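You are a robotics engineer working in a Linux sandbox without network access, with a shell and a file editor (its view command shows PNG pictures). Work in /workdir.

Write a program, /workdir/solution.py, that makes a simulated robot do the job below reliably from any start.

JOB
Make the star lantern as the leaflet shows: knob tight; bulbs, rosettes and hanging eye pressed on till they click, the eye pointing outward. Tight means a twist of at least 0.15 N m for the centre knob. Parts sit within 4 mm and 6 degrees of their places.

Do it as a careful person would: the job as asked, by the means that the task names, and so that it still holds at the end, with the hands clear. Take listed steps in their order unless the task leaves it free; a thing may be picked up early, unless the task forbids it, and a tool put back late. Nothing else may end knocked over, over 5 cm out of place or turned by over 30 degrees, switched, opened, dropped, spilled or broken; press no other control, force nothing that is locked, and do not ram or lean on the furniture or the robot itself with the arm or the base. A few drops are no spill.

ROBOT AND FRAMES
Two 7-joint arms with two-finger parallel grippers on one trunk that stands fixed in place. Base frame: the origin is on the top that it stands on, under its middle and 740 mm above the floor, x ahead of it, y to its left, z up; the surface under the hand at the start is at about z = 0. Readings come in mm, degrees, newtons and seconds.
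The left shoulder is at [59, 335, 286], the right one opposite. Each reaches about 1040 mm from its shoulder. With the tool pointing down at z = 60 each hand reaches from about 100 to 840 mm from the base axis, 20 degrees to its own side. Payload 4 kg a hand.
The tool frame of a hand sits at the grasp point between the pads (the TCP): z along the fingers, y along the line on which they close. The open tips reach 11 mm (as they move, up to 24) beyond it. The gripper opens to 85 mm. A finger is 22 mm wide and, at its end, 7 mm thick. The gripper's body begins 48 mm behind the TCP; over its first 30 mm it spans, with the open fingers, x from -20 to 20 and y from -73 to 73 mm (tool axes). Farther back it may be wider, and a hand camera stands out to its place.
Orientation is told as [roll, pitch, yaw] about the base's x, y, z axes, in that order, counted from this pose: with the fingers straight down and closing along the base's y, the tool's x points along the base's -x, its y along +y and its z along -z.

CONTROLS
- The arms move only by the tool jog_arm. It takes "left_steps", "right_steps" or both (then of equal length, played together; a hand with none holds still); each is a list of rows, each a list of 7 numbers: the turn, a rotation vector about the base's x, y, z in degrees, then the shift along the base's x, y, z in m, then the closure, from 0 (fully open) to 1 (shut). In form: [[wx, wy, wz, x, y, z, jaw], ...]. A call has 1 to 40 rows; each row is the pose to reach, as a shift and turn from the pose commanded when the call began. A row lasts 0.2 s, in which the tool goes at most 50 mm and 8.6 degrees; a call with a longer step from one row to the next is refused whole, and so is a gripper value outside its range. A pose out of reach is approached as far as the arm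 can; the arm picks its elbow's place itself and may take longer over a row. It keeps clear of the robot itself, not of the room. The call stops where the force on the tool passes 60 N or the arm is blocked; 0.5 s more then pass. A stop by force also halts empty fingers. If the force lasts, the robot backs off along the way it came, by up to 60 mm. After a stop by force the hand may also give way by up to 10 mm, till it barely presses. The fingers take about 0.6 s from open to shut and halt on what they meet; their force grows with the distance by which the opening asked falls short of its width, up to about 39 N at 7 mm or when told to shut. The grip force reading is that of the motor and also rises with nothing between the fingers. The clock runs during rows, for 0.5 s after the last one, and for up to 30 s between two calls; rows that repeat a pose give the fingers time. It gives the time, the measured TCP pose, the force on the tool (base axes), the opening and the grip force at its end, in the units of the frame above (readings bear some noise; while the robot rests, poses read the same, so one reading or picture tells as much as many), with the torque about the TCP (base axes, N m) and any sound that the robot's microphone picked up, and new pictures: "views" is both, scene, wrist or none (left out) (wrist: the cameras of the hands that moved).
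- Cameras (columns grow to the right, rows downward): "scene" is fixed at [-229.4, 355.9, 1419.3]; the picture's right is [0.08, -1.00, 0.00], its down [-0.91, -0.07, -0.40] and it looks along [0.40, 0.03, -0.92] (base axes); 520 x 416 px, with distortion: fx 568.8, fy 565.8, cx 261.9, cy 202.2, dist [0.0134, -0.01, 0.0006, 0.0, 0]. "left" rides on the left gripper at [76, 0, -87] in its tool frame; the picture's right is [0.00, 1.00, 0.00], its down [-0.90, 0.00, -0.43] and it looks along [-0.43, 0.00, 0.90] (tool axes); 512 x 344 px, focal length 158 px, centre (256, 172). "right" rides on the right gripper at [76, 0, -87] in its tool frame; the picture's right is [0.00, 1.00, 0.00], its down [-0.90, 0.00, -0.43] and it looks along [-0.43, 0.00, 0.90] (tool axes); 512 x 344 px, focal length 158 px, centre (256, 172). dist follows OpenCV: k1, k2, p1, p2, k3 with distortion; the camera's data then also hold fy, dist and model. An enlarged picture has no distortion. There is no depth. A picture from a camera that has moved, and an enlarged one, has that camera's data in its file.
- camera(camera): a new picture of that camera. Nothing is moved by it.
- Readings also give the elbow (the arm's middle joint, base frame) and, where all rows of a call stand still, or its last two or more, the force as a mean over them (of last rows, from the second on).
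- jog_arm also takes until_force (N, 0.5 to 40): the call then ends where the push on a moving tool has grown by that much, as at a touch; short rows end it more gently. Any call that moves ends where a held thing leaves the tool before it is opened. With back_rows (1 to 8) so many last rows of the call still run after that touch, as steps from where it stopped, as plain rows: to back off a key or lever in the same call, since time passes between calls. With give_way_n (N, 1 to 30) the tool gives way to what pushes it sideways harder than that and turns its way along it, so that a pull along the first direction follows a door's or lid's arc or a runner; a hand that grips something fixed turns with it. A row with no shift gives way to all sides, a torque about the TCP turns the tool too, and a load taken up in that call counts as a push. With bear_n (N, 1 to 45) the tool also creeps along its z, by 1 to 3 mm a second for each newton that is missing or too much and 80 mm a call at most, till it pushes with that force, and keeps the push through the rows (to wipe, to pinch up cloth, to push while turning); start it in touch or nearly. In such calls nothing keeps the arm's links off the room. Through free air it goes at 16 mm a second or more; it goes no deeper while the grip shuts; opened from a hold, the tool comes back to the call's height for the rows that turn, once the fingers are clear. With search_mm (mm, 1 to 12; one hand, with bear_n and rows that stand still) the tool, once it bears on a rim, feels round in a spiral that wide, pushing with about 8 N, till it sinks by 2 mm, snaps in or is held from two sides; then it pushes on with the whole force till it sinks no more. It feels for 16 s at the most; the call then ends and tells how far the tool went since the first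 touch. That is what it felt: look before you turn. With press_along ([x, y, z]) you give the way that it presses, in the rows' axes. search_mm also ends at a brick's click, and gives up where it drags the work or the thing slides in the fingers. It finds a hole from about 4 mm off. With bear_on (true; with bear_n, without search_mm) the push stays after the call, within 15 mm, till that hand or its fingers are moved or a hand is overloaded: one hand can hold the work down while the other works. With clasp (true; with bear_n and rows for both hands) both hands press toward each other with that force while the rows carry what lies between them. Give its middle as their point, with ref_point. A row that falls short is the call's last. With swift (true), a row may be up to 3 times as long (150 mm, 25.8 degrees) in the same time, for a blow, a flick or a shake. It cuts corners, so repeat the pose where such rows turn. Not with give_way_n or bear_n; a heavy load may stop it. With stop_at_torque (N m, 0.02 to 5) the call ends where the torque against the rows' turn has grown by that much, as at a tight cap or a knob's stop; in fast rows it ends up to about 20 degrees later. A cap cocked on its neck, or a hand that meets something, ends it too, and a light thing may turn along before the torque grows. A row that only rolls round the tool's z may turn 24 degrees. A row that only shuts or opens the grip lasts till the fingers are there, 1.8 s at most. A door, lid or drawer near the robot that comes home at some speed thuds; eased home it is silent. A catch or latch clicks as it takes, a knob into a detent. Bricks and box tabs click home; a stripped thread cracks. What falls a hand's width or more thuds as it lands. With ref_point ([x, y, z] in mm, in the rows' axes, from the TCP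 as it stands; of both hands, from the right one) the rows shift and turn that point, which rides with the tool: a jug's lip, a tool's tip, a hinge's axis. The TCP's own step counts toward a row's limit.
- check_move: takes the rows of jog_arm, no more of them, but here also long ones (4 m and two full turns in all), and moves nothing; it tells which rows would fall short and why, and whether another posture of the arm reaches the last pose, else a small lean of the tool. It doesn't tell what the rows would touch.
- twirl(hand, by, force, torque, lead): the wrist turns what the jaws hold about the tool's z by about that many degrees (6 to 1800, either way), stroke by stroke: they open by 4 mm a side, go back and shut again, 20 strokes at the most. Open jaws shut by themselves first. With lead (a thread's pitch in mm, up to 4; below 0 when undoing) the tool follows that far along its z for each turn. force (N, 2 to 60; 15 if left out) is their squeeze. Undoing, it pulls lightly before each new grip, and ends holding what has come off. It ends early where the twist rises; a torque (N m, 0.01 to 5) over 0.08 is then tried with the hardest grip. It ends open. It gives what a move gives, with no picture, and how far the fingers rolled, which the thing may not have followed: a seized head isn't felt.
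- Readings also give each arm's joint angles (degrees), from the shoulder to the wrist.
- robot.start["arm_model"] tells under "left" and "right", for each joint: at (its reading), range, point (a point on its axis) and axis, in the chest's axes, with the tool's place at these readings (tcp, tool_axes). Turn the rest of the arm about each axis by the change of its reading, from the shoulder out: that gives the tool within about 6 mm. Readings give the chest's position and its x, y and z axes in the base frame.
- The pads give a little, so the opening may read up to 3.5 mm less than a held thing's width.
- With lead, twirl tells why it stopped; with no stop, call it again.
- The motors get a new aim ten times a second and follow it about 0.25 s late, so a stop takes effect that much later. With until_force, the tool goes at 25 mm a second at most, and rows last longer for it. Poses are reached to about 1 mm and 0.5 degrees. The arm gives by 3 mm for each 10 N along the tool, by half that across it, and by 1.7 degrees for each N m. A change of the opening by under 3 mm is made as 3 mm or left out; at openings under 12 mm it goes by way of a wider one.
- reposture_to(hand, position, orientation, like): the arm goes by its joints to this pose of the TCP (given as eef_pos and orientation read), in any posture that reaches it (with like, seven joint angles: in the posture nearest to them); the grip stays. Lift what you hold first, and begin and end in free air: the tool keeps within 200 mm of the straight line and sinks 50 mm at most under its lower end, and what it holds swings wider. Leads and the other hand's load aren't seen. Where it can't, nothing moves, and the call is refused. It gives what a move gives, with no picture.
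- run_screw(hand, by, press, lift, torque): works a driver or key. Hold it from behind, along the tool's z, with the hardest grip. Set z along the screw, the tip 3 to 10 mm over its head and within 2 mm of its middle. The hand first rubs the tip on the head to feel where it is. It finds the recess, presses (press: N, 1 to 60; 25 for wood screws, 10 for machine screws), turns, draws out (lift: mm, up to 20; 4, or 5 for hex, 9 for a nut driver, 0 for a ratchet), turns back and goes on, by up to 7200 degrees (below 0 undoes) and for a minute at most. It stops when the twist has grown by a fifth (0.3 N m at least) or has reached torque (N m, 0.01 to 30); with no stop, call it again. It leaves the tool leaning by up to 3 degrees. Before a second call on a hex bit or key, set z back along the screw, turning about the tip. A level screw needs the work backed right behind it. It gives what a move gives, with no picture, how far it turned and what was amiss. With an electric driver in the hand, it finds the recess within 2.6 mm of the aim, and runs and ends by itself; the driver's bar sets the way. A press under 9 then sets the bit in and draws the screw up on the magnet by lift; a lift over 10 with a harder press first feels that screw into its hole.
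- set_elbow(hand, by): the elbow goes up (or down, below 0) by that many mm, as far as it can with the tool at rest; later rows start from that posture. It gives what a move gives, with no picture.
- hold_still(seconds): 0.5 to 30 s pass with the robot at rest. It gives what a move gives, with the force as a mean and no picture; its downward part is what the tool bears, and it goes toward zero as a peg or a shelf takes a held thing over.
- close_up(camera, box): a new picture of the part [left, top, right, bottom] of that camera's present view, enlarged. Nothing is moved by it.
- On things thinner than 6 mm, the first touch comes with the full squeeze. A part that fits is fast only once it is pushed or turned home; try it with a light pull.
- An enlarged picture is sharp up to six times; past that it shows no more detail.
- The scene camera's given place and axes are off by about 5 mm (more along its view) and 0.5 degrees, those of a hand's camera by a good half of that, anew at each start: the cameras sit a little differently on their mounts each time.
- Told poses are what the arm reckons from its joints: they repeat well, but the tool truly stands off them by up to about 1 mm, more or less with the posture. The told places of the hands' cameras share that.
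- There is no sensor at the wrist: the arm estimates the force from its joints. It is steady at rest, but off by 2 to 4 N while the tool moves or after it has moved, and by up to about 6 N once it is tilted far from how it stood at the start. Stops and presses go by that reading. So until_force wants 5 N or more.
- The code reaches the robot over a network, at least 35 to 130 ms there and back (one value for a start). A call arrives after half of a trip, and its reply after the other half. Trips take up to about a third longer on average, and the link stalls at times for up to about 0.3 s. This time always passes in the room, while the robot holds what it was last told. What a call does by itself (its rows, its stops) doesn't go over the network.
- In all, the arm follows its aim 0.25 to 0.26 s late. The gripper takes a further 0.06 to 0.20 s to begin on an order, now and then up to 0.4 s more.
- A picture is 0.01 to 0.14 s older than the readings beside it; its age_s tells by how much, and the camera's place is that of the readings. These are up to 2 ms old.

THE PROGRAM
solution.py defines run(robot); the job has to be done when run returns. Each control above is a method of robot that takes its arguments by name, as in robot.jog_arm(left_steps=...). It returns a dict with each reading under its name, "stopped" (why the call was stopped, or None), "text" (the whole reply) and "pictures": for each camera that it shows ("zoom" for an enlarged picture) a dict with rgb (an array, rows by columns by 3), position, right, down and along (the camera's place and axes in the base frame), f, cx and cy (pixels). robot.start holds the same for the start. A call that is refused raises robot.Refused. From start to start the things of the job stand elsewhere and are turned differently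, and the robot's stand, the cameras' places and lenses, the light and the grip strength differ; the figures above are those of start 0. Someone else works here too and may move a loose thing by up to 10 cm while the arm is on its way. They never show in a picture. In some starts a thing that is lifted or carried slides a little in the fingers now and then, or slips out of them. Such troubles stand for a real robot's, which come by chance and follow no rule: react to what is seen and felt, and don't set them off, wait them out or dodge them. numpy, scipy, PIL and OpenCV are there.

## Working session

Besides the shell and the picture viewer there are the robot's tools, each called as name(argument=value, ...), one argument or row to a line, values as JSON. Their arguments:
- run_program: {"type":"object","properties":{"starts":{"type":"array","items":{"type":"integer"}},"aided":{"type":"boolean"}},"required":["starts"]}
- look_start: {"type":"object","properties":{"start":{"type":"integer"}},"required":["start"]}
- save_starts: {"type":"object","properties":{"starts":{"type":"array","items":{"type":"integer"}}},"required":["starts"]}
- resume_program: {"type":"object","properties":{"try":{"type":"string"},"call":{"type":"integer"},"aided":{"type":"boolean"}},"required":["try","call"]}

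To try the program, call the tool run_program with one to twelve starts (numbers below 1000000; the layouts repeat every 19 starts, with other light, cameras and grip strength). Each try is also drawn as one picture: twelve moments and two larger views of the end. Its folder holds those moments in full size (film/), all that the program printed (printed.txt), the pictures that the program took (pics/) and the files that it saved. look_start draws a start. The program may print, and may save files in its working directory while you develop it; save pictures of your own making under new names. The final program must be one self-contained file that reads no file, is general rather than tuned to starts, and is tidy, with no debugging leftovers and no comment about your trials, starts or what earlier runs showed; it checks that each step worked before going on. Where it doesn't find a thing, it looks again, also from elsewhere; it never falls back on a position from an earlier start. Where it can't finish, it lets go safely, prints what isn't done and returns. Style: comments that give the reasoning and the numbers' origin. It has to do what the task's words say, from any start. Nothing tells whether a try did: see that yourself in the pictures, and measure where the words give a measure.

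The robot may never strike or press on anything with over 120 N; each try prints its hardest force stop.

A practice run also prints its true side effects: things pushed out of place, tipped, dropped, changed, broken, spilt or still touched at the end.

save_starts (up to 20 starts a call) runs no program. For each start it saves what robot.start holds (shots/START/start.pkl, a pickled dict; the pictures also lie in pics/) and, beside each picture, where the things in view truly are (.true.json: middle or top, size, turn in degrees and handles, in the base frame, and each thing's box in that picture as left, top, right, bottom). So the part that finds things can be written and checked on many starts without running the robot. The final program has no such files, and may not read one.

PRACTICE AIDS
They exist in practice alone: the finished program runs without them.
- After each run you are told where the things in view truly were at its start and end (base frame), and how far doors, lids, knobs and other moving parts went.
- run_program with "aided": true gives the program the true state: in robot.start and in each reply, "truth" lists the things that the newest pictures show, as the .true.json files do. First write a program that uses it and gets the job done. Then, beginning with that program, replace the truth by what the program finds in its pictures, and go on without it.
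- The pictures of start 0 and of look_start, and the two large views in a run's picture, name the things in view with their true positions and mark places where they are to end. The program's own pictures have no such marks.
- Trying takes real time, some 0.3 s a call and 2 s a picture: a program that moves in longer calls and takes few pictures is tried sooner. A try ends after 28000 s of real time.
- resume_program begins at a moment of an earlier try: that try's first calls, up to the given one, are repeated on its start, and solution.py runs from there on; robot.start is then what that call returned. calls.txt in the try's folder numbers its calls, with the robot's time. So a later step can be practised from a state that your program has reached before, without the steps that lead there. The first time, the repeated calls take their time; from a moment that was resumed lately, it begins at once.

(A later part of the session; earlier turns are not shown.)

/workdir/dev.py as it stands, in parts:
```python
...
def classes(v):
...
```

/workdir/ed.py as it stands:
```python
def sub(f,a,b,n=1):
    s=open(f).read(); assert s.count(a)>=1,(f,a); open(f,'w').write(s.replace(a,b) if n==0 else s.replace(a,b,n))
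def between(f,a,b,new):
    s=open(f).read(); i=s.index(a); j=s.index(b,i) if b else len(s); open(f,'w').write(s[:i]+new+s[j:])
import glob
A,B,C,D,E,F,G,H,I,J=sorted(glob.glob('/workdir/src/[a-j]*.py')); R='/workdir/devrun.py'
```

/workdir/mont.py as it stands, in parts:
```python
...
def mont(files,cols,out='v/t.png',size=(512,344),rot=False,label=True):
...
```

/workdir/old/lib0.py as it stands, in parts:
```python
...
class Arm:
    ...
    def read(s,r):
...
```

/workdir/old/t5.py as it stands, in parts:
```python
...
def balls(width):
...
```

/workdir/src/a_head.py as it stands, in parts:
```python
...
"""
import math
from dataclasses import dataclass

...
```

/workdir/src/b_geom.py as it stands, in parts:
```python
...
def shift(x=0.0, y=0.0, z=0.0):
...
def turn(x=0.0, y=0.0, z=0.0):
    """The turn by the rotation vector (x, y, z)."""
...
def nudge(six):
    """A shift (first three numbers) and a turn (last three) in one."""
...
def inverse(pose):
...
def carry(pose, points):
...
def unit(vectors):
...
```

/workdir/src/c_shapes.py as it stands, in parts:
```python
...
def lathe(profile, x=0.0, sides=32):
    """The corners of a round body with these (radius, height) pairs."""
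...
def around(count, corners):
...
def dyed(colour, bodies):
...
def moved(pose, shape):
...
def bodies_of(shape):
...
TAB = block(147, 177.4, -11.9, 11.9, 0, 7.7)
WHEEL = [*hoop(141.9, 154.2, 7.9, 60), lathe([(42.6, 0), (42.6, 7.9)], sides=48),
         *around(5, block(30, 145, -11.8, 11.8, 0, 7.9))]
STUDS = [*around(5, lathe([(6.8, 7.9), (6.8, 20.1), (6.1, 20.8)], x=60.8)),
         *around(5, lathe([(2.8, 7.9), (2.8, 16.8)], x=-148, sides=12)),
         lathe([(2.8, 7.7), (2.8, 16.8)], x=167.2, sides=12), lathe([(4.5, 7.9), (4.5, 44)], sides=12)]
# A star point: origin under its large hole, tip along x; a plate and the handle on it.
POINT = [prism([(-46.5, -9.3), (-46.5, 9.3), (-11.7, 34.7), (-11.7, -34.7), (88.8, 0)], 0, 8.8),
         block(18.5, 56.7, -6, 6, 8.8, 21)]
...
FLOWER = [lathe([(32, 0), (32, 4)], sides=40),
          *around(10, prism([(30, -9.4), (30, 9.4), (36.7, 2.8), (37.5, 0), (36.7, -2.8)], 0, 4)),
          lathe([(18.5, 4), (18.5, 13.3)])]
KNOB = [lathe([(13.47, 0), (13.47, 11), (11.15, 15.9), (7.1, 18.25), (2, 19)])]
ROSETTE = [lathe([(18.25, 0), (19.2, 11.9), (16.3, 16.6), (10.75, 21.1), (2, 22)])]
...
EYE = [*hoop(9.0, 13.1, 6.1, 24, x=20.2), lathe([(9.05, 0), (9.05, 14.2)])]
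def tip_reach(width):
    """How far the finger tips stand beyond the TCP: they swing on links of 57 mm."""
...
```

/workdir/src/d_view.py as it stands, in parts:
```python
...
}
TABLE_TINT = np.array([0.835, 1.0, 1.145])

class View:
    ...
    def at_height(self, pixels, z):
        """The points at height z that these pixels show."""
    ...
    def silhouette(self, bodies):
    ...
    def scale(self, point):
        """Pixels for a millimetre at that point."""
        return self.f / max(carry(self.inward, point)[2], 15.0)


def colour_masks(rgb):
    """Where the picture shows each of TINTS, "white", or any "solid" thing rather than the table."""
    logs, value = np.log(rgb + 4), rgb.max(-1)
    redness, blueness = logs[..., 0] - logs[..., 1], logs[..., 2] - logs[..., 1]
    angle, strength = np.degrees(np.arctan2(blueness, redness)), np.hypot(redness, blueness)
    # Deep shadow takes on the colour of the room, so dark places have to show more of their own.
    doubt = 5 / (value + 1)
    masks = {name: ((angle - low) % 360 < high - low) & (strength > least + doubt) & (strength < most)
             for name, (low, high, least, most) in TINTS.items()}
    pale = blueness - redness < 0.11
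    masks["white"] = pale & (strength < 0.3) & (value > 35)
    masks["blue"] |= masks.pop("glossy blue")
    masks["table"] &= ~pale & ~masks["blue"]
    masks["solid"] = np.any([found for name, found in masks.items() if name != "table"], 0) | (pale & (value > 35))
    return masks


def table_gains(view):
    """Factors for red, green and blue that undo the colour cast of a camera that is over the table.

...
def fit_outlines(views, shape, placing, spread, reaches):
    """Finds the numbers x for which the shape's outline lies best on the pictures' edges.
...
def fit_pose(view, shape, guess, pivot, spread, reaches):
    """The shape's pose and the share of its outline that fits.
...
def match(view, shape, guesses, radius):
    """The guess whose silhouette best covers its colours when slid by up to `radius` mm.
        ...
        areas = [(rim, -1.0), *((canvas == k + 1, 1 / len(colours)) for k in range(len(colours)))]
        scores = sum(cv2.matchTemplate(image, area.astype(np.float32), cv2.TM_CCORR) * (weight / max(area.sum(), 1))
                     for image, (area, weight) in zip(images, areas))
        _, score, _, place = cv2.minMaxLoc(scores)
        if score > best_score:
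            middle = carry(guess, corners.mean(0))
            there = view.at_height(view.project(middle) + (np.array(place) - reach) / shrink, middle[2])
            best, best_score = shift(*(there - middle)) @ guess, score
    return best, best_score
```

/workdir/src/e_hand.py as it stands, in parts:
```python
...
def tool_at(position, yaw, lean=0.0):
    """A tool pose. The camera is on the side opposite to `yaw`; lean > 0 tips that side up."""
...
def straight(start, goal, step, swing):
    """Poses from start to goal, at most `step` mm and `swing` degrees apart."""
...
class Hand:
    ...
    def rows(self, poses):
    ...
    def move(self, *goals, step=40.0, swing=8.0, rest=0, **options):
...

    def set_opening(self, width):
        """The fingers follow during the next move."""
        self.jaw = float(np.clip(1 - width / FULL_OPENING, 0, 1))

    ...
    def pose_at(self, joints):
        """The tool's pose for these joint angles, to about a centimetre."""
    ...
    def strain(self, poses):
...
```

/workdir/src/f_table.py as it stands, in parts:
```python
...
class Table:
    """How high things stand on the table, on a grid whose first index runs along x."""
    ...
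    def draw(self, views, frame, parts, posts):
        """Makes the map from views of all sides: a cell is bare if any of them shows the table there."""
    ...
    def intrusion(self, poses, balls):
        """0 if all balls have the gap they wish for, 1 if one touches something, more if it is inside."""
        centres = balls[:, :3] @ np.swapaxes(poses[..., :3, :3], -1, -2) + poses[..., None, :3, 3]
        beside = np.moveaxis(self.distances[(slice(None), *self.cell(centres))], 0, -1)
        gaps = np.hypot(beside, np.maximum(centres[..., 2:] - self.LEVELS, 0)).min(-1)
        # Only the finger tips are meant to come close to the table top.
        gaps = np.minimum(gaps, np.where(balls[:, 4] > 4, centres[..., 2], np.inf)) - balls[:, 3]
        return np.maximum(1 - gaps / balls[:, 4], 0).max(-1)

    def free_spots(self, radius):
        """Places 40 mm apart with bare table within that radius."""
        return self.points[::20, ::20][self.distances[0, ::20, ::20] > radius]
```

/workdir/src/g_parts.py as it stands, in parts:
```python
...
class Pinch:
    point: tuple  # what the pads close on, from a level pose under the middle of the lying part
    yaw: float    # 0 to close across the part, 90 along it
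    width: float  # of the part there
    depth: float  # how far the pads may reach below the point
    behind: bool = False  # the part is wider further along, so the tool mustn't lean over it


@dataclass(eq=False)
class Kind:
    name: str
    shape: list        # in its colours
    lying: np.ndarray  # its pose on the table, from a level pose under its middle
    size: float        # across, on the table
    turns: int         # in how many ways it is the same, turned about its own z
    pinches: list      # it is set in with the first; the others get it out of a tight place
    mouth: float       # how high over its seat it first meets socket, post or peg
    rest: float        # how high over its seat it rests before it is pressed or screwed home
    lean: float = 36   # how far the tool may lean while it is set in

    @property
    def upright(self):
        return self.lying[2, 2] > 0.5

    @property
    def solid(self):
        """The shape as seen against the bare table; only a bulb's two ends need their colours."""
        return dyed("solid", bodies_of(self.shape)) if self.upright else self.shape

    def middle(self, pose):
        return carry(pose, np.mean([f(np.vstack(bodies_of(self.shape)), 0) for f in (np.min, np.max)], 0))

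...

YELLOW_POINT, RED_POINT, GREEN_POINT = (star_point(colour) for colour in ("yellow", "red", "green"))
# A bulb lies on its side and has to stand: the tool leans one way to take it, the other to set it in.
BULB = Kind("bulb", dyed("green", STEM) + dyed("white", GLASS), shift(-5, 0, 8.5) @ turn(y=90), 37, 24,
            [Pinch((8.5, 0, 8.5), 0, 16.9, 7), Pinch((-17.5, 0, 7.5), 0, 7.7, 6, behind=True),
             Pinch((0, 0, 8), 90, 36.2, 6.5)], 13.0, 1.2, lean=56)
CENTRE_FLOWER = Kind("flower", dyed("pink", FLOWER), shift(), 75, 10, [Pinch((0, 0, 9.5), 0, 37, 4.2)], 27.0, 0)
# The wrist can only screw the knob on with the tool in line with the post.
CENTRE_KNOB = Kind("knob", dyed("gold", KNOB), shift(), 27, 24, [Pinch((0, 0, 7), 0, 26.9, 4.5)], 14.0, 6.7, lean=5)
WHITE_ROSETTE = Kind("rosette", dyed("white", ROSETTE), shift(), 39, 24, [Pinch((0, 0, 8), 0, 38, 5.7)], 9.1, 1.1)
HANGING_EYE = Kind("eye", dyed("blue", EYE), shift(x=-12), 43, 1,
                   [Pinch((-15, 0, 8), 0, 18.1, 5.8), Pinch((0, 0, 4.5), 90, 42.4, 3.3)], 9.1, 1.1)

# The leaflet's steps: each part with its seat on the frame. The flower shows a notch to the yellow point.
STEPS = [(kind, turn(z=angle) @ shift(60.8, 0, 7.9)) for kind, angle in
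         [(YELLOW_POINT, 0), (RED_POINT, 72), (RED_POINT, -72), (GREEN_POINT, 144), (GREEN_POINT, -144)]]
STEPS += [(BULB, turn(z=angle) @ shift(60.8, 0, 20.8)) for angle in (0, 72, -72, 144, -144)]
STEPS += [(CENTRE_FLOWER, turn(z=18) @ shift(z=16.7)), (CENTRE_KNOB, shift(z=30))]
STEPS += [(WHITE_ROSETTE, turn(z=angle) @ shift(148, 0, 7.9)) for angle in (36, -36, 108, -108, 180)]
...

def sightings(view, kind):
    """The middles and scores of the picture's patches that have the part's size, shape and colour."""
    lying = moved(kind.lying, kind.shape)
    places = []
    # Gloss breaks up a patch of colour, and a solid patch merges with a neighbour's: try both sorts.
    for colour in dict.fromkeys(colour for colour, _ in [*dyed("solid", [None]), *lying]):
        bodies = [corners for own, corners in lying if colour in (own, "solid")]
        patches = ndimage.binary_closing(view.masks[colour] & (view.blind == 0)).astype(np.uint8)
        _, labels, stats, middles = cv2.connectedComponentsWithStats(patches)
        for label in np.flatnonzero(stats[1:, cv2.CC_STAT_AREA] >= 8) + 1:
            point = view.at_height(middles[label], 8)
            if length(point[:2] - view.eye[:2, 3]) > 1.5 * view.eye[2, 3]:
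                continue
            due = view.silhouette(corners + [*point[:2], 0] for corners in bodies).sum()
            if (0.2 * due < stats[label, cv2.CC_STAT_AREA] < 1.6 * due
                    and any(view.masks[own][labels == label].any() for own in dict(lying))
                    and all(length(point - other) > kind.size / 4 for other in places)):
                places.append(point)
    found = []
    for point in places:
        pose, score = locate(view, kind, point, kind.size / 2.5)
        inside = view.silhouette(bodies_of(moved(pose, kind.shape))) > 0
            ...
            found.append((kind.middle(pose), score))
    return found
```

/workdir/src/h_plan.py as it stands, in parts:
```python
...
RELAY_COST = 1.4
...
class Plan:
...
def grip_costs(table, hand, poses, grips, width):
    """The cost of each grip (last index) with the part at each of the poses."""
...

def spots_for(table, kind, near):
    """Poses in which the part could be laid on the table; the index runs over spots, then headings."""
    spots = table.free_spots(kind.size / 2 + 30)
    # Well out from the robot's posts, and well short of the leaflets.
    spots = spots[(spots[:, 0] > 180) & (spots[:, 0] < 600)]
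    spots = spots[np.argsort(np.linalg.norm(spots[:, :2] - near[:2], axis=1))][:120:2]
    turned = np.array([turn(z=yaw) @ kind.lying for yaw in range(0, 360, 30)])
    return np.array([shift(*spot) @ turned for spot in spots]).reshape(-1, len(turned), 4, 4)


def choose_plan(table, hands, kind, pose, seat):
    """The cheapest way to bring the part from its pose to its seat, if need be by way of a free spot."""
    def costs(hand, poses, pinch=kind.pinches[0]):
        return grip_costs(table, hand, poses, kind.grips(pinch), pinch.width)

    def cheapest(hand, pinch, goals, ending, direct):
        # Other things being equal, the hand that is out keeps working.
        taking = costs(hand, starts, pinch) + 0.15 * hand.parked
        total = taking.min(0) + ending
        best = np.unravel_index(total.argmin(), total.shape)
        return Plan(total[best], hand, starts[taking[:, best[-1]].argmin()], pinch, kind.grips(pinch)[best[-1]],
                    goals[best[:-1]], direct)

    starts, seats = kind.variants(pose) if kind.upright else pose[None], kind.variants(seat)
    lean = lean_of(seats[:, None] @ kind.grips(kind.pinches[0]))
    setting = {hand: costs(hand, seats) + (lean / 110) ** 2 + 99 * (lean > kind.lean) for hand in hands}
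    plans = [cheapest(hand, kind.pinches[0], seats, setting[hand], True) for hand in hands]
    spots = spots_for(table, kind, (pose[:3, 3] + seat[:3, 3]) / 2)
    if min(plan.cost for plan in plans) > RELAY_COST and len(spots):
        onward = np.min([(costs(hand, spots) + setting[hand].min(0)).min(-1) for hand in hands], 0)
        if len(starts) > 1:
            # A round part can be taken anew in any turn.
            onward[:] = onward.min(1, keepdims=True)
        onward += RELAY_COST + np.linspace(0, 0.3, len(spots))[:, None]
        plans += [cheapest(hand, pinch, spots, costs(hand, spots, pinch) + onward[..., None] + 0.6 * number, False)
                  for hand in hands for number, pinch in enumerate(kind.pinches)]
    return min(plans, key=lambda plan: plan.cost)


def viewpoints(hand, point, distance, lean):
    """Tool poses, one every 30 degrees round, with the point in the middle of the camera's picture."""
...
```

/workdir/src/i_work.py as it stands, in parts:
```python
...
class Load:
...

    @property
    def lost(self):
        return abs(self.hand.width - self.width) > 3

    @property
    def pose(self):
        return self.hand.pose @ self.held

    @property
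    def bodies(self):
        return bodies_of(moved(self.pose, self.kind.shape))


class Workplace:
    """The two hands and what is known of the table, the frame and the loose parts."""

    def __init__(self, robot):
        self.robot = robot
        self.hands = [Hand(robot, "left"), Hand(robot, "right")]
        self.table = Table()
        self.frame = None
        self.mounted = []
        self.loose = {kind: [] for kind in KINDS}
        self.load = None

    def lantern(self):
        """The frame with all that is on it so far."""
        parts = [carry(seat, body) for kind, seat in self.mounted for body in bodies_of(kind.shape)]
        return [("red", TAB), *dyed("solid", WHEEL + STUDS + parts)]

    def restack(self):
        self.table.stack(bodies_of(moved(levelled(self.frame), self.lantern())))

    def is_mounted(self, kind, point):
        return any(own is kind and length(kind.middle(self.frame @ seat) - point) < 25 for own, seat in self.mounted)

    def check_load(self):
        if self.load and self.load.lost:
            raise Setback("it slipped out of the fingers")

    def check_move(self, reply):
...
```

```bash
cd /workdir; grep -H "END" runs/017_*/log.txt | cut -c6-120; grep -H "SETBACK" runs/017_*/log.txt | sed 's/runs.017_//; s/.log.txt: *SETBACK c[0-9]*//' | sort | uniq -c | cut -c1-100; grep -A22 "== 11 knob" runs/017_start7/log.txt | cut -c1-250 | tail -16
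python3 - <<'E'
import glob,re,numpy as np
for f in sorted(glob.glob('/workdir/runs/017_*/log.txt')):
    kind=''
    for l in open(f):
        if l.startswith('=='): kind=l.split()[2]
        m=re.search(r'(p\d+) measure_load ([\d.]+) \[(.*?)\]\s*(true \[(.*?)\])?',l)
        if m:
            d=np.array(m.group(3).split(),float); t=np.array(m.group(5).split(),float) if m.group(5) else np.zeros(3)
            if np.abs(d[:3]).max()>1.8 or np.abs(d[3:]).max()>3.5 or float(m.group(2))<0.4: print(f[18:25],kind,m.group(1),m.group(2),d,t)
E
```

```text
017_start0/log.txt:END 17 c1338 t2640 frame [395.  355.4] -3.0 cpu 64
017_start1/log.txt:END 1 c199 t464 frame [383.3 -34.5] 1.6 cpu 16
017_start12/log.txt:END 11 c1402 t2847 frame [394.7 -39.2] -0.6 cpu 55
017_start14/log.txt:END 18 c1035 t2109 frame [341.8 -81.3] -2.4 cpu 55
017_start2/log.txt:END 16 c1346 t2627 frame [328.4 -83.7] -12.7 cpu 64
017_start3/log.txt:END 18 c765 t1540 frame [370.9 461.1] -1.0 cpu 43
017_start4/log.txt:END 17 c1325 t2792 frame [393.9 -40.6] -2.0 cpu 59
017_start5/log.txt:END 11 c1302 t2655 frame [394.  -41.5] 0.3 cpu 52
017_start6/log.txt:END 16 c1134 t2288 frame [357.  -85.9] 1.0 cpu 54
017_start7/log.txt:END 18 c810 t1594 frame [386.3 -41.2] -0.3 cpu 44
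017_start8/log.txt:END 0 c179 t381 frame [394.5 259.8] 0.2 cpu 16
017_start9/log.txt:END 18 c820 t1568 frame [382.7 -47.3] -2.2 cpu 46
      1 start0 it has been moved
      5 start0 it isn't in sight
      2 start0 the arm couldn't reach
      1 start1 it slipped out of the fingers
      1 start1 it wouldn't go on
      1 start12 it has been moved
      4 start12 it isn't in sight
      1 start12 it wouldn't get tight
      2 start12 the arm couldn't reach
      1 start14 it has been moved
     13 start14 the arm couldn't reach
      1 start14 the arm was stopped on its way
      5 start2 it has been moved
     17 start2 the arm couldn't reach
      1 start2 the arm was stopped on its way
      1 start2 the frame has moved
      1 start3 it slipped out of the fingers
      1 start4 it has been moved
      5 start4 it isn't in sight
      2 start4 the arm couldn't reach
      1 start4 the fingers missed it
      1 start5 it has been moved
      4 start5 it isn't in sight
      1 start5 it wouldn't get tight
      2 start5 the fingers missed it
      6 start6 it has been moved
      1 start6 it slipped out of the fingers
      1 start6 it wouldn't go on
     13 start6 the arm couldn't reach
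      4 start7 the arm couldn't reach
      1 start8 it has been moved
      5 start8 the fingers missed it
      1 start9 it slipped out of the fingers
      5 start9 the arm couldn't reach
   p0609 measure_load 0.58 [-0.1 -0.9 -0.  -0.   0.2  0.2] 
   c611 t1115 jog_a {'until_force': 6} [0.5 0.1 7.1] F [1.3, -1.5, 0.1] Mz -0.09 w 26.3 28.2 row 10 (right hand): touch's li 
   c612 t1178 twirl {'by': 1800, 'lead': 1.0, 'torque': 0.15} [ 1.2 -0.9  4.8] F [0.9, -0.2, 0.8] Mz -0.18 w 39.6 0.0  ['fingers rolled: 940.0', 'strokes: 6']
   c613 t1210 twirl {'by': 360, 'lead': 1.0, 'torque': 0.15} [ 0.7 -0.4  4.3] F [1.1, -0.2, 0.4] Mz -0.05 w 38.5 0.0  ['fingers rolled: 360.0', 'strokes: 3']
   c614 t1242 twirl {'by': 360, 'lead': 1.0, 'torque': 0.15} [ 0.6 -0.3  2.9] F [1.1, 0.1, -0.1] Mz -0.09 w 38.5 0.0  ['fingers rolled: 360.0', 'strokes: 3']
   c615 t1273 twirl {'by': 360, 'lead': 1.0, 'torque': 0.15} [-0.1  0.4  2.8] F [1.9, -0.2, 0.8] Mz -0.12 w 38.5 0.1  ['fingers rolled: 360.0', 'strokes: 3']
   c616 t1300 twirl {'by': 360, 'lead': 1.0, 'torque': 0.15} [0.7 1.2 2.3] F [-1.2, -1.8, 0.2] Mz -0.19 w 38.5 0.0 the twist at the wrist rose to the torque asked for ['fingers rolled: 157.0', 'strokes: 3']
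   c618 t1302 jog_a {'bear_n': 12} [1.  1.2 1.8] F [-4.1, -4.1, 14.1] Mz -0.11 w 25.6 27.8  
   c619 t1305 jog_a {'bear_n': 12, 'stop_at_torque': 0.25} [1.1 0.8 1.2] F [-0.4, 0.5, -0.2] Mz 0.04 w 25.6 28.1 row 8 (right hand): the torque grew by the amount asked; the commanded pose is now the measured one 
   c620 t1308 jog_a {'bear_n': 12, 'stop_at_torque': 0.25} [ 1.3  1.  -0.2] F [2.5, 0.4, 0.7] Mz 0.03 w 25.6 27.1 row 6 (right hand): the torque grew by the amount asked; the commanded pose is now the measured one 
   p0623 fit_frame 0.96 [-1.2  0.1  0.3 -0.   0.  -0.2] 
   p0624 check_seated 0.38 [-0.   0.1 -0.6 -0.1  0.  -0. ] 
== 12 rosette c624 t1310 frame [386.9 -41. ] -0.1
   p0629 locate [ 479.8 -410.4] 0.94 [ 481.6 -412.5]
   p0629 measure_lying 0.71 [0.  0.  0.  0.  0.  0.2] 
   plan 0.01 right direct | lean 0 str 0.00 intr 0.00 | lean 0 str 0.00 intr 0.00
start0/ bulb p0353 0.39 [-0.4  0.5 -0.  -0.  -0.2 -0.1] [-0.3 -0.8  0. ]
start1/ red p0177 0.00 [-0. -0. -0.  0.  0.  0.] [ 0.3  1.  -0.4]
start12 bulb p0446 0.38 [-1.7 -0.1 -0.1  0.1 -0.3 -3.2] [-0.2 -0.2  0.6]
start14 bulb p0278 0.32 [ 0.3 -1.1  0.  -0.  -0.2 -3.3] [-0.1  1.9  0. ]
start14 bulb p0309 0.12 [-1.4 -0.1 -0.1 -0.  -0.2  0.7] [ 0.3 -0.3 -0.8]
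start14 bulb p0391 0.78 [ 1.3 -1.7 -0.1  0.3  1.  -5.9] [1.3 0.4 1.3]
start14 bulb p0416 0.95 [ 1.2 -1.3  0.2 -0.1 -2.   3.6] [1.6 0.2 0. ]
start14 bulb p0543 0.28 [-0.6  0.5 -0.  -0.  -0.1  0.9] [-1.1  0.3  0.7]
start14 bulb p0623 0.77 [-1.9  0.7 -0.3 -0.   1.   0.7] [-0.7 -0.4 -0.1]
start14 bulb p0770 0.82 [ 1.1 -2.8  0.2  0.2 -2.3 -2.5] [-0.   0.2 -0.3]
start14 rosette p0872 0.29 [-0.3 -0.  -0.  -0.  -0.   0.2] [ 1.4 -0.8 -0.3]
start14 rosette p0986 0.35 [-0.4  0.4 -0.   0.   0.1 -0.1] [-0.4 -1.4 -0.3]
start2/ bulb p0393 0.12 [ 0.6  0.4  0.  -0.   0.   0.1] [-0.1 -2.5  6.2]
start2/ bulb p0534 0.38 [ 0.6  0.2  0.  -0.   0.1  1.1] [ 1.8  2.  -1.1]
start2/ bulb p0884 0.52 [-2.5  0.5  0.  -0.1 -0.4  1.9] [ 1.7 -1.2  2.8]
start2/ rosette p1122 0.11 [-0.7 -0.1 -0.  -0.   0.2  0. ] [ 0.4 -0.3 -0.3]
start2/ rosette p1190 0.26 [-0.2  0.2  0.  -0.   0.  -0. ] [ 0.4 -0.2  0.6]
start2/ rosette p1203 0.24 [ 0.   0.2  0.  -0.   0.  -0.1] [ 0.4 -1.3  0.1]
start4/ bulb p0476 0.00 [0. 0. 0. 0. 0. 0.] [ 0.8  0.5 -0.1]
start5/ bulb p0364 0.75 [ 1.9 -1.1  0.1  0.   0.4  0.3] [-0.4  0.9  2.7]
start5/ bulb p0472 0.00 [-1.1 -0.2 -0.1  0.  -0.6  0.5] [ 1.1  2.5 -0.7]
start6/ green p0219 0.38 [-0.5 -0.4  0.   0.   0.2 -2. ] [-2.7 -2.3  0.6]
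start6/ green p0225 0.18 [-0.1  0.  -0.  -0.  -0.   0.1] [2.7 2.1 0.3]
start6/ green p0234 0.16 [-0.1  0.  -0.  -0.  -0.  -0.1] [2.9 2.5 0.2]
start6/ green p0243 0.17 [-0.1 -0.1 -0.   0.  -0.  -0.4] [2.8 1.8 0.5]
start6/ bulb p0573 0.38 [ 0.8 -1.4  0.   0.1 -0.1 -2. ] [ 2.  -2.3 -0.5]
start6/ bulb p0765 0.81 [-2.5  0.4  0.1  0.  -1.6 -1.6] [ 1.3 -0.1  2.7]
start6/ rosette p0894 0.00 [-0.1 -0.5  0.   0.  -0.  -0.2] [0.1 0.2 0.1]
start6/ rosette p0900 0.85 [-2.4  0.3 -0.1  0.  -0.5 -0.2] [-0.1 -0.4  0.7]
start6/ rosette p0924 0.38 [-0.8 -0.4 -0.   0.  -0.7 -0.7] [ 0.2 -0.  -0.1]
start7/ bulb p0258 0.00 [-0.9  0.  -0.  -0.  -0.5 -0.3] [ 0.   0.2 -0. ]
start7/ bulb p0334 0.38 [-0.   0.5 -0.  -0.   0.   0. ] [ 0.2 -0.2 -0.9]
start7/ bulb p0445 0.00 [-0. -0.  0. -0.  0.  0.] [ 0.4  0.9 -0.3]
```

```bash
cd /workdir; ./p <<'E'
ims=[]
for run,n in [('017_start7',258),('017_start7',445),('017_start4',476),('017_start14',309),('017_start2',1190),('017_start6',225)]:
    v,p=pv(run,n); k,held=p['load']; im=raw(v)
    im=draw(v,k.shape,p['T']@held,1,im); ims+= [im,classes(v)]
mont(ims,4,size=(384,258))
E
```

```text
(no output)
```

View /workdir/v/t.png

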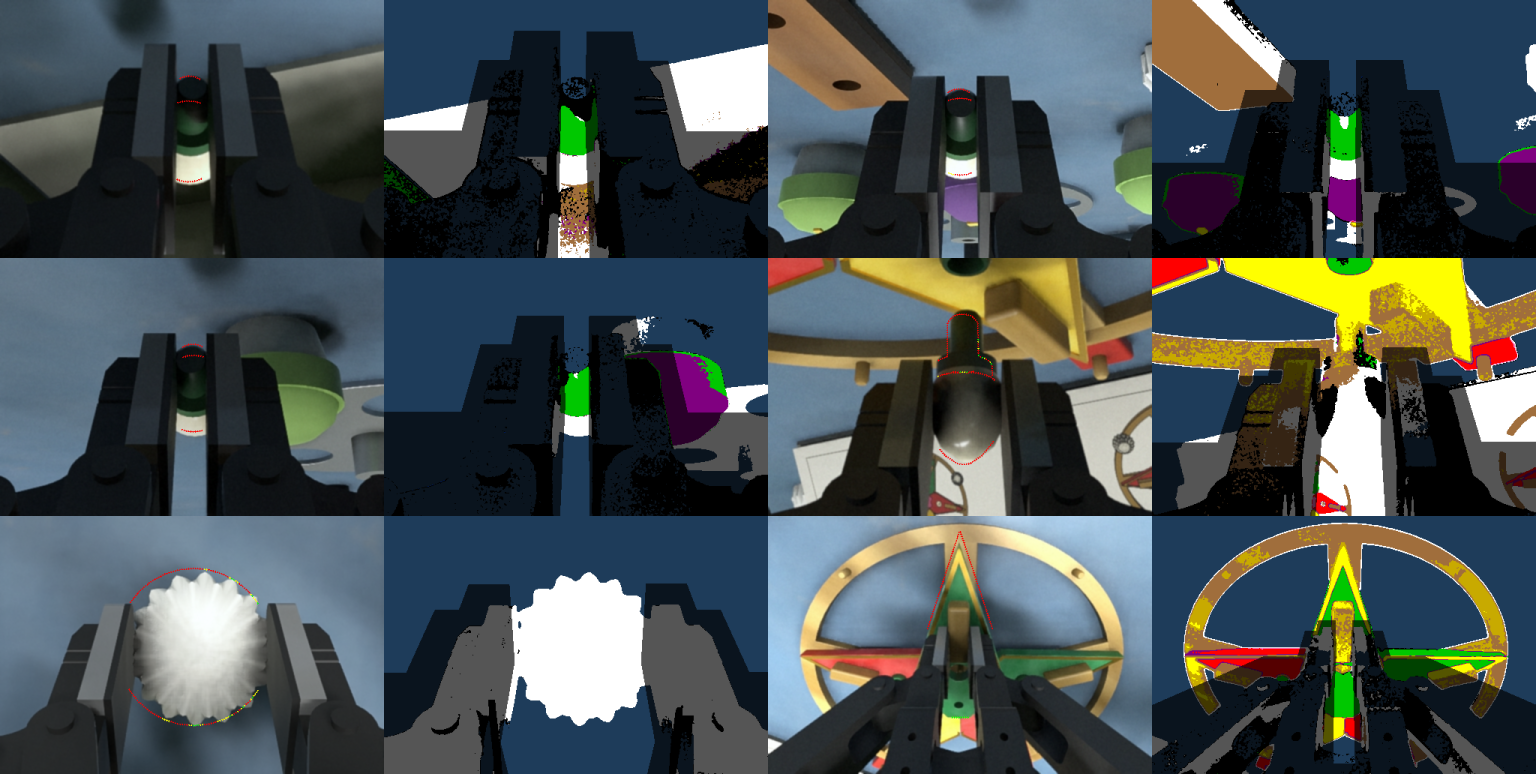

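```bash
cd /workdir; python3 - <<'E'
import glob,re,numpy as np
for f in sorted(glob.glob('/workdir/runs/017_*/log.txt')):
    kind='';first=None;n=0;top=0
    for l in open(f):
        if l.startswith('=='): kind=l.split()[2]
        if 'plan ' in l: first=None;k=0
        if "'bear_n': 20" in l: top+=1
        m=re.search(r'(p\d+) (measure_load|fit_frame) ([\d.]+) \[(.*?)\]\s*true \[(.*?)\]',l)
        if m:
            t=np.array(m.group(5).split(),float); d=np.array(m.group(4).split(),float); k+=1
            if first is None: first=t;d0=d
            elif k==3:
                n+=1
                if np.linalg.norm(t-first)>2.8 or np.abs(d[3:]).max()>2.5: print(f[18:25],kind,m.group(1),m.group(3),'pick',first,d0[:3],'seat',t,d)
    print(f[18:25],n,'carries; top presses',top)
E
grep -B3 -A3 "left the tool" runs/017_start{1,6,9}/log.txt | cut -c10-230
```

```text
start0/ bulb p0404 0.74 pick [-0.5  3.1  0.9] [-1.7 -0.2 -0.1] seat [-0.5 -0.2  2.6] [ 0.5 -0.  -0.  -0.  -0.  -0.2]
start0/ bulb p0451 0.76 pick [-0.   1.5  0.3] [ 1.1  0.8 -0. ] seat [-0.3  0.5 -2.3] [ 0.5  0.7 -0.2 -0.1  1.1  1.8]
start0/ bulb p0480 0.64 pick [1.  1.2 0.6] [0.9 0.7 0.1] seat [-0.5 -0.7 -1.5] [ 0.8 -0.5  0.1  0.1 -1.1 -2.4]
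start0/ rosette p0685 0.85 pick [-0.4  1.8  0.1] [-0.7 -0.2 -0. ] seat [ 0.8 -1.3 -0.4] [ 0.6  0.8 -0.  -0.  -0.6 -0. ]
start0/ 16 carries; top presses 0
start1/ 2 carries; top presses 0
start12 bulb p0446 0.38 pick [ 0.4 -0.4  0. ] [1.2 0.2 0. ] seat [-0.2 -0.2  0.6] [-1.7 -0.1 -0.1  0.1 -0.3 -3.2]
start12 11 carries; top presses 0
start14 bulb p0422 0.63 pick [1.6 0.2 0. ] [ 1.2 -1.3  0.2] seat [-1.5  0.3 -0.3] [-0.1 -0.1  0.1 -0.  -0.   0.1]
start14 16 carries; top presses 0
start2/ green p0228 1.00 pick [5.8 0.3 0.5] [ 0.4  1.3 -0. ] seat [-3.1 -5.   1.5] [-0.1  0.6 -0.  -0.  -0.  -0.7]
start2/ 16 carries; top presses 7
start3/ bulb p0427 0.56 pick [ 0.8  0.6 -0.2] [ 0.8 -0.7 -0. ] seat [-1.  -0.9 -2.1] [ 1.   1.1  0.1 -0.1 -0.3  0.3]
start3/ bulb p0471 0.73 pick [ 1.  -1.1 -0.3] [-1.2  0.1 -0.1] seat [ 0.2 -0.5  3.1] [ 1.6 -0.5  0.   0.  -1.  -0.3]
start3/ 16 carries; top presses 1
start4/ bulb p0418 0.55 pick [1.7 2.3 0. ] [ 0.7 -0.4 -0.1] seat [-1.1  3.6 -0.8] [-1.1  0.6 -0.1 -0.  -0.2  0.3]
start4/ 16 carries; top presses 0
start5/ bulb p0364 0.75 pick [1.4 0.6 0. ] [-0.4 -0.  -0.1] seat [-0.4  0.9  2.7] [ 1.9 -1.1  0.1  0.   0.4  0.3]
start5/ flower p0525 0.90 pick [-0.2  2.4  0.7] [-0.8  1.3 -0.2] seat [-0.4 -1.  -0. ] [ 1.1 -1.2 -0.1  0.1 -0.1 -0.2]
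start5/ 11 carries; top presses 0
start6/ green p0225 0.18 pick [-2.7 -2.3  0.6] [-0.5 -0.4  0. ] seat [2.7 2.1 0.3] [-0.1  0.  -0.  -0.  -0.   0.1]
start6/ green p0273 1.00 pick [ 1.5 -1.   0.3] [-0.3 -0.1 -0. ] seat [-2.4 -1.2  0.1] [-0.7 -0.4 -0.   0.  -0.1 -0.8]
start6/ bulb p0573 0.38 pick [ 1.   0.8 -0. ] [1.2 0.7 0.1] seat [ 2.  -2.3 -0.5] [ 0.8 -1.4  0.   0.1 -0.1 -2. ]
start6/ bulb p0756 0.55 pick [-1.   1.3 -0.9] [ 0.  -0.4  0.1] seat [-1.1 -0.4  2.3] [-0.7 -0.1 -0.  -0.  -0.2  0.3]
start6/ rosette p1049 0.51 pick [-2.2 -0.1  0.2] [ 0.3 -0.1  0. ] seat [1.1 1.7 0.7] [ 0.3 -0.2  0.1  0.   0.4 -0.3]
start6/ 16 carries; top presses 0
start7/ bulb p0370 0.48 pick [ 0.5  1.6 -0.6] [ 0.4 -0.  -0.1] seat [ 0.1 -2.2 -1.3] [-0.1  0.2  0.  -0.  -0.2 -0. ]
start7/ 16 carries; top presses 1
start8/ 0 carries; top presses 0
start9/ yellow p0136 0.98 pick [ 1.9 -1.2  0.4] [-0.3  0.1 -0.1] seat [-1.4 -0.4 -0.2] [-0.9 -0.2 -0.   0.  -0.2 -1.5]
start9/ 16 carries; top presses 1
start1/log.txt-   c138 t300 repos {}  F [0.2, -1.8, 0.3] Mz 0.11 w 85.1 0.0  ['like [ -4.  37.   0. 111.  -2.  52.  -3.] got [-13.  16. -11.  87.   1.  97.  -7.]']
start1/log.txt-   p0140 measure_lying 0.92 [ 0.9 -0.3  0.  -0.  -0.  -0.3] 
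start1/log.txt-   p0145 measure_load 0.97 [ 1.   0.4  0.  -0.  -0.7  0.3]  true [ 0.8 -0.5  0.4]
start1/log.txt:   c147 t312 repos {} [29.6 -1.2 59.3] F [-0.6, -0.3, 0.6] Mz 0.16 w 0.0 19.7 stopped (left hand): the held thing left the tool; the commanded pose is now the measured one 
start1/log.txt-   SETBACK c147 it slipped out of the fingers
start1/log.txt-== 1 red point c147 t312 frame [392.5 -40.9] -0.1
start1/log.txt-   p0152 locate [425.   65.5] 0.77 [425.1  77.2]

start6/log.txt-   plan 0.05 right direct | lean 0 str 0.04 intr 0.00 | lean 0 str 0.00 intr 0.00
start6/log.txt-   p0873 measure_lying 0.79 [-0.2 -0.2  0.   0.  -0.  -0.6] 
start6/log.txt-   p0878 measure_load 0.71 [-0.6  0.1 -0.   0.   0.1  0.4]  true [-0.8  0.9  0.1]
start6/log.txt:   c879 t1822 jog_a {} [  44.6 -336.4  233. ] F [-1.5, 0.3, -0.2] Mz 0.09 w 0.0 18.3 row 7 (right hand): the held thing left the tool; the commanded pose is now the measured one ['heard: thud']
start6/log.txt-   SETBACK c879 it slipped out of the fingers
start6/log.txt-== 13 rosette c879 t1822 frame [349.9 -89.6] 2.5
start6/log.txt-   p0884 locate [ 663.1 -452.6] 0.00 [ 682.8 -432.9]

start9/log.txt-   p0107 measure_lying 1.00 [ 0.   0.5  0.  -0.  -0.   0.2] 
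start9/log.txt-   plan 0.92 right direct | lean 35 str 0.09 intr 0.23 | lean 35 str 0.06 intr 0.00
start9/log.txt-   p0111 measure_lying 0.82 [-0.6  0.4  0.  -0.  -0.   0.2] 
start9/log.txt:   c115 t266 jog_a {}  F [-0.8, 1.7, -1.7] Mz -0.1 w 0.0 22.8 row 4 (right hand): the held thing left the tool; the commanded pose is now the measured one 
start9/log.txt-   SETBACK c115 it slipped out of the fingers
start9/log.txt-== 0 yellow point c115 t266 frame [394.6 -40.5] 0.1
start9/log.txt-   p0121 locate [273.4 198.2] 0.97 [267.3 199.5]
```

```bash
cd /workdir; python3 - <<'E'
from ed import *
sub(A,'import math\n','import itertools\nimport math\n')
# shapes
between(C,'STUDS = [','# A star point','''SOCKETS = around(5, lathe([(6.8, 7.9), (6.8, 20.1), (6.1, 20.8)], x=60.8))
PEGS = [*around(5, lathe([(2.8, 7.9), (2.8, 16.8)], x=-148, sides=12)),
        lathe([(2.8, 7.7), (2.8, 16.8)], x=167.2, sides=12), lathe([(4.5, 7.9), (4.5, 44)], sides=12)]
FRAME = [("red", TAB), *dyed("wood", WHEEL + PEGS), *dyed("green", SOCKETS)]
''')
# view
sub(D,'''TABLE_TINT =''','''# The gold of the knob is also seen in the wood and in the gilt borders of the star points.
LOOKALIKES = {"gold": ("wood", "yellow", "red", "green")}
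TABLE_TINT =''')
sub(D,'''        return self.f / max(carry(self.inward, point)[2], 15.0)
''','''        return self.f / max(carry(self.inward, point)[2], 15.0)

    def overlook(self, shape, colours):
        """Lets the shape count as bare table, except where something of these colours lies before it."""
        scale = self.scale(self.at_height(np.array(self.size[::-1]) / 2, 0))

        def brush(radius):
            return cv2.getStructuringElement(cv2.MORPH_ELLIPSE, (2 * round(radius * scale) + 1,) * 2)

        def covered_by(bodies):
            return cv2.dilate(self.silhouette(bodies), brush(3)) > 0

        covered, thing = covered_by(bodies_of(shape)), np.zeros(self.size, np.uint8)
        for colour in colours:
            alike = covered_by(body for own, body in shape if own in (colour, *LOOKALIKES.get(colour, ())))
            # Opening drops the pale fringes along edges; closing, below, takes in gilt and gloss.
            kept = cv2.morphologyEx((self.masks[colour] & ~alike).astype(np.uint8), cv2.MORPH_OPEN, brush(1))
            self.masks[colour][covered] = kept[covered]
            thing |= kept
        thing = cv2.morphologyEx(thing, cv2.MORPH_CLOSE, brush(7))[covered] > 0
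        self.masks["solid"][covered], self.masks["table"][covered] = thing, ~thing
''')
open(D,'a').write('''def crossing(views, points):
    """The place nearest to the lines of sight from each camera to its point."""
    eyes = np.array([view.eye[:3, 3] for view in views])
    across = np.array([np.eye(3) - np.outer(sight, sight) for sight in unit(points - eyes)])
    # A slight pull toward the points themselves settles the depth where the lines are parallel.
    return np.linalg.solve(across.sum(0) + 0.01 * np.eye(3),
                           np.einsum("kij,kj->i", across, eyes) + 0.01 * np.mean(points, 0))


''')
sub(D,'    return best, best_score\n\n\n\n','    return best, best_score\n\n\n') if '    return best, best_score\n\n\n\n' in open(D).read() else None
# hand
sub(E,'''    def set_opening(self, width):''','''    def follow(self, way, step):
        """Goes along closely spaced poses, skipping as many of them as a row's length allows."""
        marks = [self.aim]
        for pose, following in zip(way, way[1:]):
            if len(straight(marks[-1], following, step, 8.0)) > 1:
                marks.append(pose)
        return self.move(*marks[1:], way[-1], step=step)

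    def can_follow(self, poses):
        return "fall short" not in self.robot.check_move(**{self.side + "_steps": self.rows(poses)})["text"]

    def set_opening(self, width):''')
# table
sub(F,'''        # Only the finger tips are meant to come close to the table top.
        gaps = np.minimum(gaps, np.where(balls[:, 4] > 4, centres[..., 2], np.inf)) - balls[:, 3]
''','''        # The finger tips alone may come right down to the table top.
        gaps = np.minimum(gaps, centres[..., 2] + np.where(balls[:, 4] > 4, 0, balls[:, 4])) - balls[:, 3]
''')
between(F,'    def free_spots',None,'''    def free_spots(self, radius):
        """Places 40 mm apart with bare table within that radius or, failing that, those with the most.

        They are well out from the robot's posts and well short of the leaflets.
        """
        spots, room = self.points[::20, ::20], self.distances[0, ::20, ::20]
        room = room * (spots[..., 0] > 180) * (spots[..., 0] < 600)
        return spots[room >= min(radius, np.sort(room, None)[-6])]


''')
# parts
sub(G,'''mustn't lean over it
''','''mustn't lean over it
    all_round: bool = False  # the fingers can come from below as well, when the part has fallen over
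''')
sub(G,'''while it is set in

''','''while it is set in
    gilt: bool = False  # it has a border in the frame's colour

''')
between(G,'    def middle(self, pose)','YELLOW_POINT, RED','''    @property
    def corners(self):
        return np.vstack(bodies_of(self.shape))

    def before(self, background):
        """The shape as seen before these bodies: a gilt border shows only where the table is behind it."""
        return dyed(None, background) + self.solid if self.gilt else self.shape

    def middle(self, pose):
        return carry(pose, (self.corners.min(0) + self.corners.max(0)) / 2)

    def tilt(self, pose):
        """How far the pose is from the way in which the part normally lies."""
        return abs(math.degrees(math.acos(np.clip(pose[2, 2], -1, 1)) - math.acos(self.lying[2, 2])))

    def lies_flat(self, pose):
        return self.tilt(pose) < 12 and abs(self.middle(pose)[2] - self.middle(self.lying)[2]) < 4

    def variants(self, pose):
        return np.array([pose @ turn(z=360 * k / self.turns) for k in range(self.turns)])

    def jaws(self, pinch):
        """The pinch as a pose in the part's frame, with the closing line along y."""
        return inverse(self.lying) @ shift(*pinch.point) @ turn(z=pinch.yaw)

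    def grips(self, pinch, fallen=False):
        """Tool poses in the part's frame. A leaning pad dips a corner, which is put at the pinch's depth."""
        pads = []
        for lean in (0, 20, -20, 35, -35) if self.upright else (0, 20, -20, 35, -35, 55):
            sine, cosine = abs(math.sin(math.radians(lean))), math.cos(math.radians(lean))
            from_side = min(11.0, 0.7 * pinch.depth / max(sine, 1e-6))
            pads.append((lean, math.copysign(11 - from_side, lean), (pinch.depth - from_side * sine) / cosine))
        if fallen and pinch.all_round:
            pads += [(lean, 0, 4.5) for lean in range(45, 316, 15)]
        grips = [tool_at(pinch.point, pinch.yaw + yaw, lean) @ shift(aside, 0, from_tip - tip_reach(pinch.width))
                 for lean, aside, from_tip in pads for yaw in (0, 180)]
        return inverse(self.lying) @ np.array([grip for grip in grips if not pinch.behind or grip[0, 2] > -0.1])


def star_point(colour):
    """It is taken across its handle, along it, or by the plate's side corners."""
    pinches = [Pinch((6, 0, 16), 0, 12, 5.5), Pinch((16.6, 0, 16), 90, 38.2, 5.5), Pinch((-32.7, 0, 5), 0, 69.4, 3.8)]
    return Kind(colour + " point", dyed(colour, POINT), shift(x=-21), 136, 1, pinches, 12.9, 0, gilt=True)


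''')
sub(G,'Pinch((-17.5, 0, 7.5)','Pinch((-18, 0, 7.5)')
between(G,'CENTRE_FLOWER = ',"# The leaflet's steps",'''CENTRE_FLOWER = Kind("flower", dyed("pink", FLOWER), shift(), 75, 10,
                     [Pinch((0, 0, 9.5), 0, 37, 4.2), Pinch((0, 0, 3), 0, 73, 1.8, all_round=True)], 27.0, 0)
# A knob that is set on askew could cross its thread.
CENTRE_KNOB = Kind("knob", dyed("gold", KNOB), shift(), 27, 24,
                   [Pinch((0, 0, 7), 0, 26.9, 4.5, all_round=True)], 14.0, 6.7, lean=21)
WHITE_ROSETTE = Kind("rosette", dyed("white", ROSETTE), shift(), 39, 24,
                     [Pinch((0, 0, 8), 0, 38, 5.7, all_round=True)], 9.1, 1.1)
HANGING_EYE = Kind("eye", dyed("blue", EYE), shift(x=-12), 43, 1,
                   [Pinch((-15, 0, 8), 0, 18.1, 5.8, all_round=True),
                    Pinch((0, 0, 4.5), 90, 42.4, 3.3, all_round=True)], 9.1, 1.1)

''')
sub(G,'# A knob that is set on askew could cross its thread.\n','')
sub(G,', 14.0, 6.7, lean=21)',', 14.0, 6.7)')
sub(G,'''def sightings(''','''def fit_any_way_up(views, kind, middle):
    """The pose of a part that is seen from several sides round that point, and how well it fits."""
    rolls = range(0, 360, 90) if kind.turns == 1 else [0]
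    attitudes = [turn(z=yaw) @ turn(y=tilt) @ turn(z=roll) for tilt in (0, 30, 60, 90, 135, 180)
                 for yaw in range(0, 360, 20 if tilt % 180 or kind.turns == 1 else 360)
                 for roll in (rolls if tilt % 180 else [0])]
    pivot, centred = shift(*middle), shift(*-kind.middle(np.eye(4)))

    def oddness(pose):
        """Silhouettes can't tell top from bottom, but parts mostly land upright and on the table."""
        return kind.tilt(pose) / 1500 + 0.15 * (abs(carry(pose, kind.corners)[:, 2].min()) > 3)

    def coarse(attitude):
        guess = pivot @ attitude @ centred
        return np.mean([match(view, kind.solid, [guess], 4)[1] for view in views]) - kind.tilt(guess) / 1500

    def fine(attitude):
        # Each posture puts its camera off by a millimetre or so, hence two more numbers for each view.
        x, share = fit_outlines(
            views, kind.solid,
            lambda x: [shift(*x[6 + 2 * k:8 + 2 * k]) @ view.inward @ pivot @ nudge(x) @ attitude @ centred
                       for k, view in enumerate(views)],
            [4, 4, 4, 15, 15, 15] + [1, 1] * len(views), (7, 5, 3, 2, 1.2))
        return pivot @ nudge(x) @ attitude @ centred, share

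    return max(map(fine, sorted(attitudes, key=coarse)[-8:]), key=lambda fit: fit[1] - oddness(fit[0]))


def sightings(''')
# plans
between(H,'def spots_for','def choose_plan','''def spots_for(table, kind, near):
    """Poses in which the part could be laid on the table; the index runs over spots, then headings."""
    spots = table.free_spots(kind.size / 2 + 30)
    spots = spots[np.argsort(np.linalg.norm(spots[:, :2] - near[:2], axis=1))][:120:2]
    turned = np.array([turn(z=yaw) @ kind.lying for yaw in range(0, 360, 30)])
    return np.array([shift(*spot) @ turned for spot in spots])


def resting_places(table, hand, kind, pinch, grips, near):
    """Poses in which the part could be let go of on a free spot, and the cost of each with each grip.

    A part that is held the wrong way up is let go of tipped, as little as the hand allows.
    """
    spots, jaws = spots_for(table, kind, near), kind.jaws(pinch)
    spots = spots[::len(spots) // 15 + 1]
    poses, costs = [], []
    for tilt in range(-100, 101, 20) if pinch.all_round else [0]:
        tipped = jaws @ turn(y=tilt) @ inverse(jaws)
        poses.append(shift(z=-carry(kind.lying @ tipped, kind.corners)[:, 2].min()) @ spots @ tipped)
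        costs.append(grip_costs(table, hand, shift(z=3) @ poses[-1], grips, pinch.width)
                     + abs(tilt) / 25 + np.linspace(0, 0.5, len(spots))[:, None, None])
    return np.reshape(poses, (-1, 4, 4)), np.reshape(costs, (-1, len(grips)))


def rescue_plan(table, hands, kind, pose):
    """The cheapest way to take a part that has fallen over, or on to something, and lay it on a free spot."""
    starts, plans = kind.variants(pose), []
    for hand, (number, pinch) in itertools.product(hands, enumerate(kind.pinches)):
        grips = kind.grips(pinch, fallen=True)
        # With the closing line aslant, one finger would come down on the part rather than beside it.
        aslant = (starts @ kind.jaws(pinch))[:, 2, 1, None]
        taking = grip_costs(table, hand, starts, grips, pinch.width) + 8 * aslant ** 2 + 0.6 * number
        fair = np.flatnonzero(taking.min(0) < taking.min() + 4)
        goals, laying = resting_places(table, hand, kind, pinch, grips[fair], pose[:3, 3])
        total = laying + taking.min(0)[fair]
        goal, grip = np.unravel_index(total.argmin(), total.shape)
        plans.append(Plan(total.min(), hand, starts[taking[:, fair[grip]].argmin()], pinch, grips[fair[grip]],
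                          goals[goal], False))
    return min(plans, key=lambda plan: plan.cost)


''')
sub(H,'''    spots = spots_for(table, kind, (pose[:3, 3] + seat[:3, 3]) / 2)
    if min(plan.cost for plan in plans) > RELAY_COST and len(spots):
''','''    if min(plan.cost for plan in plans) > RELAY_COST:
        spots = spots_for(table, kind, (pose[:3, 3] + seat[:3, 3]) / 2)
''')
open(H,'a').write('''def way_over(table, hand, goal, joints, balls):
    """Poses from above the hand to above the goal, as low as is safely clear of everything.

    The tool turns as it would if the joints went straight to theirs, so that the wrist isn't wound
    against its stops. It goes on the arc that they would make, straight, or bowed the other way.
    """
    count = int(np.abs(joints - hand.joints).max() / 2) + 2
    arc = np.array([hand.pose_at(posture) for posture in np.linspace(hand.joints, joints, count)])
    arc[[0, -1]] = hand.aim, goal
    line = np.linspace(hand.aim[:3, 3], goal[:3, 3], count)
    floor = Table.LOW + 10 + (balls[:, 3] - arc[:, 2, :3] @ balls[:, :3].T).max()
    choices = []
    for bow, sloping, rise in itertools.product((1, 0, -1), (False, True), (0, 40, 80, 130, 180, 240)):
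        way = arc.copy()
        way[:, :3, 3] = line + bow * (arc[:, :3, 3] - line)
        way[:, 2, 3] = np.maximum(line[:, 2] if sloping else line[:, 2].max(), floor + rise)
        cost = 2 * hand.strain(way).max() ** 2 + 8 * table.intrusion(way, balls).max() ** 2
        choices.append((cost + rise / 150 + 0.3 * sloping + 0.1 * (1 - bow), way))
    return min(choices, key=lambda choice: choice[0])[1]


''')
E
tail -c 700 src/d_view.py | head -8; grep -n "^def viewpoints" -A8 src/h_plan.py | tail -6
python3 - <<'E'
import glob,re,numpy as np
out={}
for f in sorted(glob.glob('/workdir/runs/017_*/log.txt')):
    for l in open(f):
        if l.startswith('=='): kind=l.split()[2]
        m=re.search(r'(p\d+) check_seated ([\d.]+) \[(.*?)\]',l)
        if m and kind in('yellow','red','green','flower'):
            d=np.array(m.group(3).split(),float); s=float(m.group(2)); out.setdefault(kind=='flower',[]).append([s,*np.abs(d)])
            if s<.8 or np.abs(d).max()>1.5: print(f[18:25],kind,m.group(1),s,d)
for k,v in out.items(): print(k,len(v),np.median(v,0))
E
```

```text
 view.at_height(view.project(middle) + (np.array(place) - reach) / shrink, middle[2])
            best, best_score = shift(*(there - middle)) @ guess, score
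    return best, best_score


def crossing(views, points):
    """The place nearest to the lines of sight from each camera to its point."""
    eyes = np.array([view.eye[:3, 3] for view in views])
114-    return np.array([shift(*point - carry(tool @ hand.camera, [0, 0, distance])) @ tool for tool in tools])
115-
116-
117-def way_over(table, hand, goal, joints, balls):
118-    """Poses from above the hand to above the goal, as low as is safely clear of everything.
119-
start0/ flower p0513 1.0 [ 0.2 -0.2  2.2 -0.  -0.4 -0.1]
start12 green p0243 0.69 [-0.4  0.7  0.6 -0.2 -0.2 -0.2]
start14 flower p0813 1.0 [-0.2  0.6  1.1  0.   1.7 -0.4]
start2/ flower p0933 1.0 [ 0.1  0.2  0.7 -0.1  1.6  1.2]
start5/ green p0233 0.73 [-0.4  0.4  0.6 -0.2 -0.2  0.7]
start9/ red p0171 0.5 [ 0.  -0.1  0.   0.   0.  -0.4]
False 51 [1.  0.2 0.2 0.3 0.  0.1 0.2]
True 10 [0.965 0.15  0.2   0.45  0.15  0.95  0.5  ]
```

```bash
cd /workdir; ./p <<'E'
ims=[]
for run,n in [('017_start9',171),('017_start12',243),('017_start5',233)]:
    v,p=pv(run,n); k,seat=STEPS[len(p['mounted'])]; due=p['frame']@seat
    sh=k.before(bodies_of(moved(inverse(seat),lantern(p) if 0 else FRAME+[q for a,s in p['mounted'] for q in moved(s,a.shape)])))
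    pose,s=fit_pose(v,sh,due,due,(1,1,2,2,2,3),(4,2,1.2,1)); print(s,(inverse(due)@pose)[:3,3])
    ims+= [draw(v,sh,pose,1,raw(v)),classes(v)]
mont(ims,2,size=(512,344))
E
```

```text
0.5 [ 0.02 -0.05  0.01]
0.6753246753246753 [-0.27  0.68  0.45]
0.7012987012987013 [-0.35  0.52  0.6 ]
```

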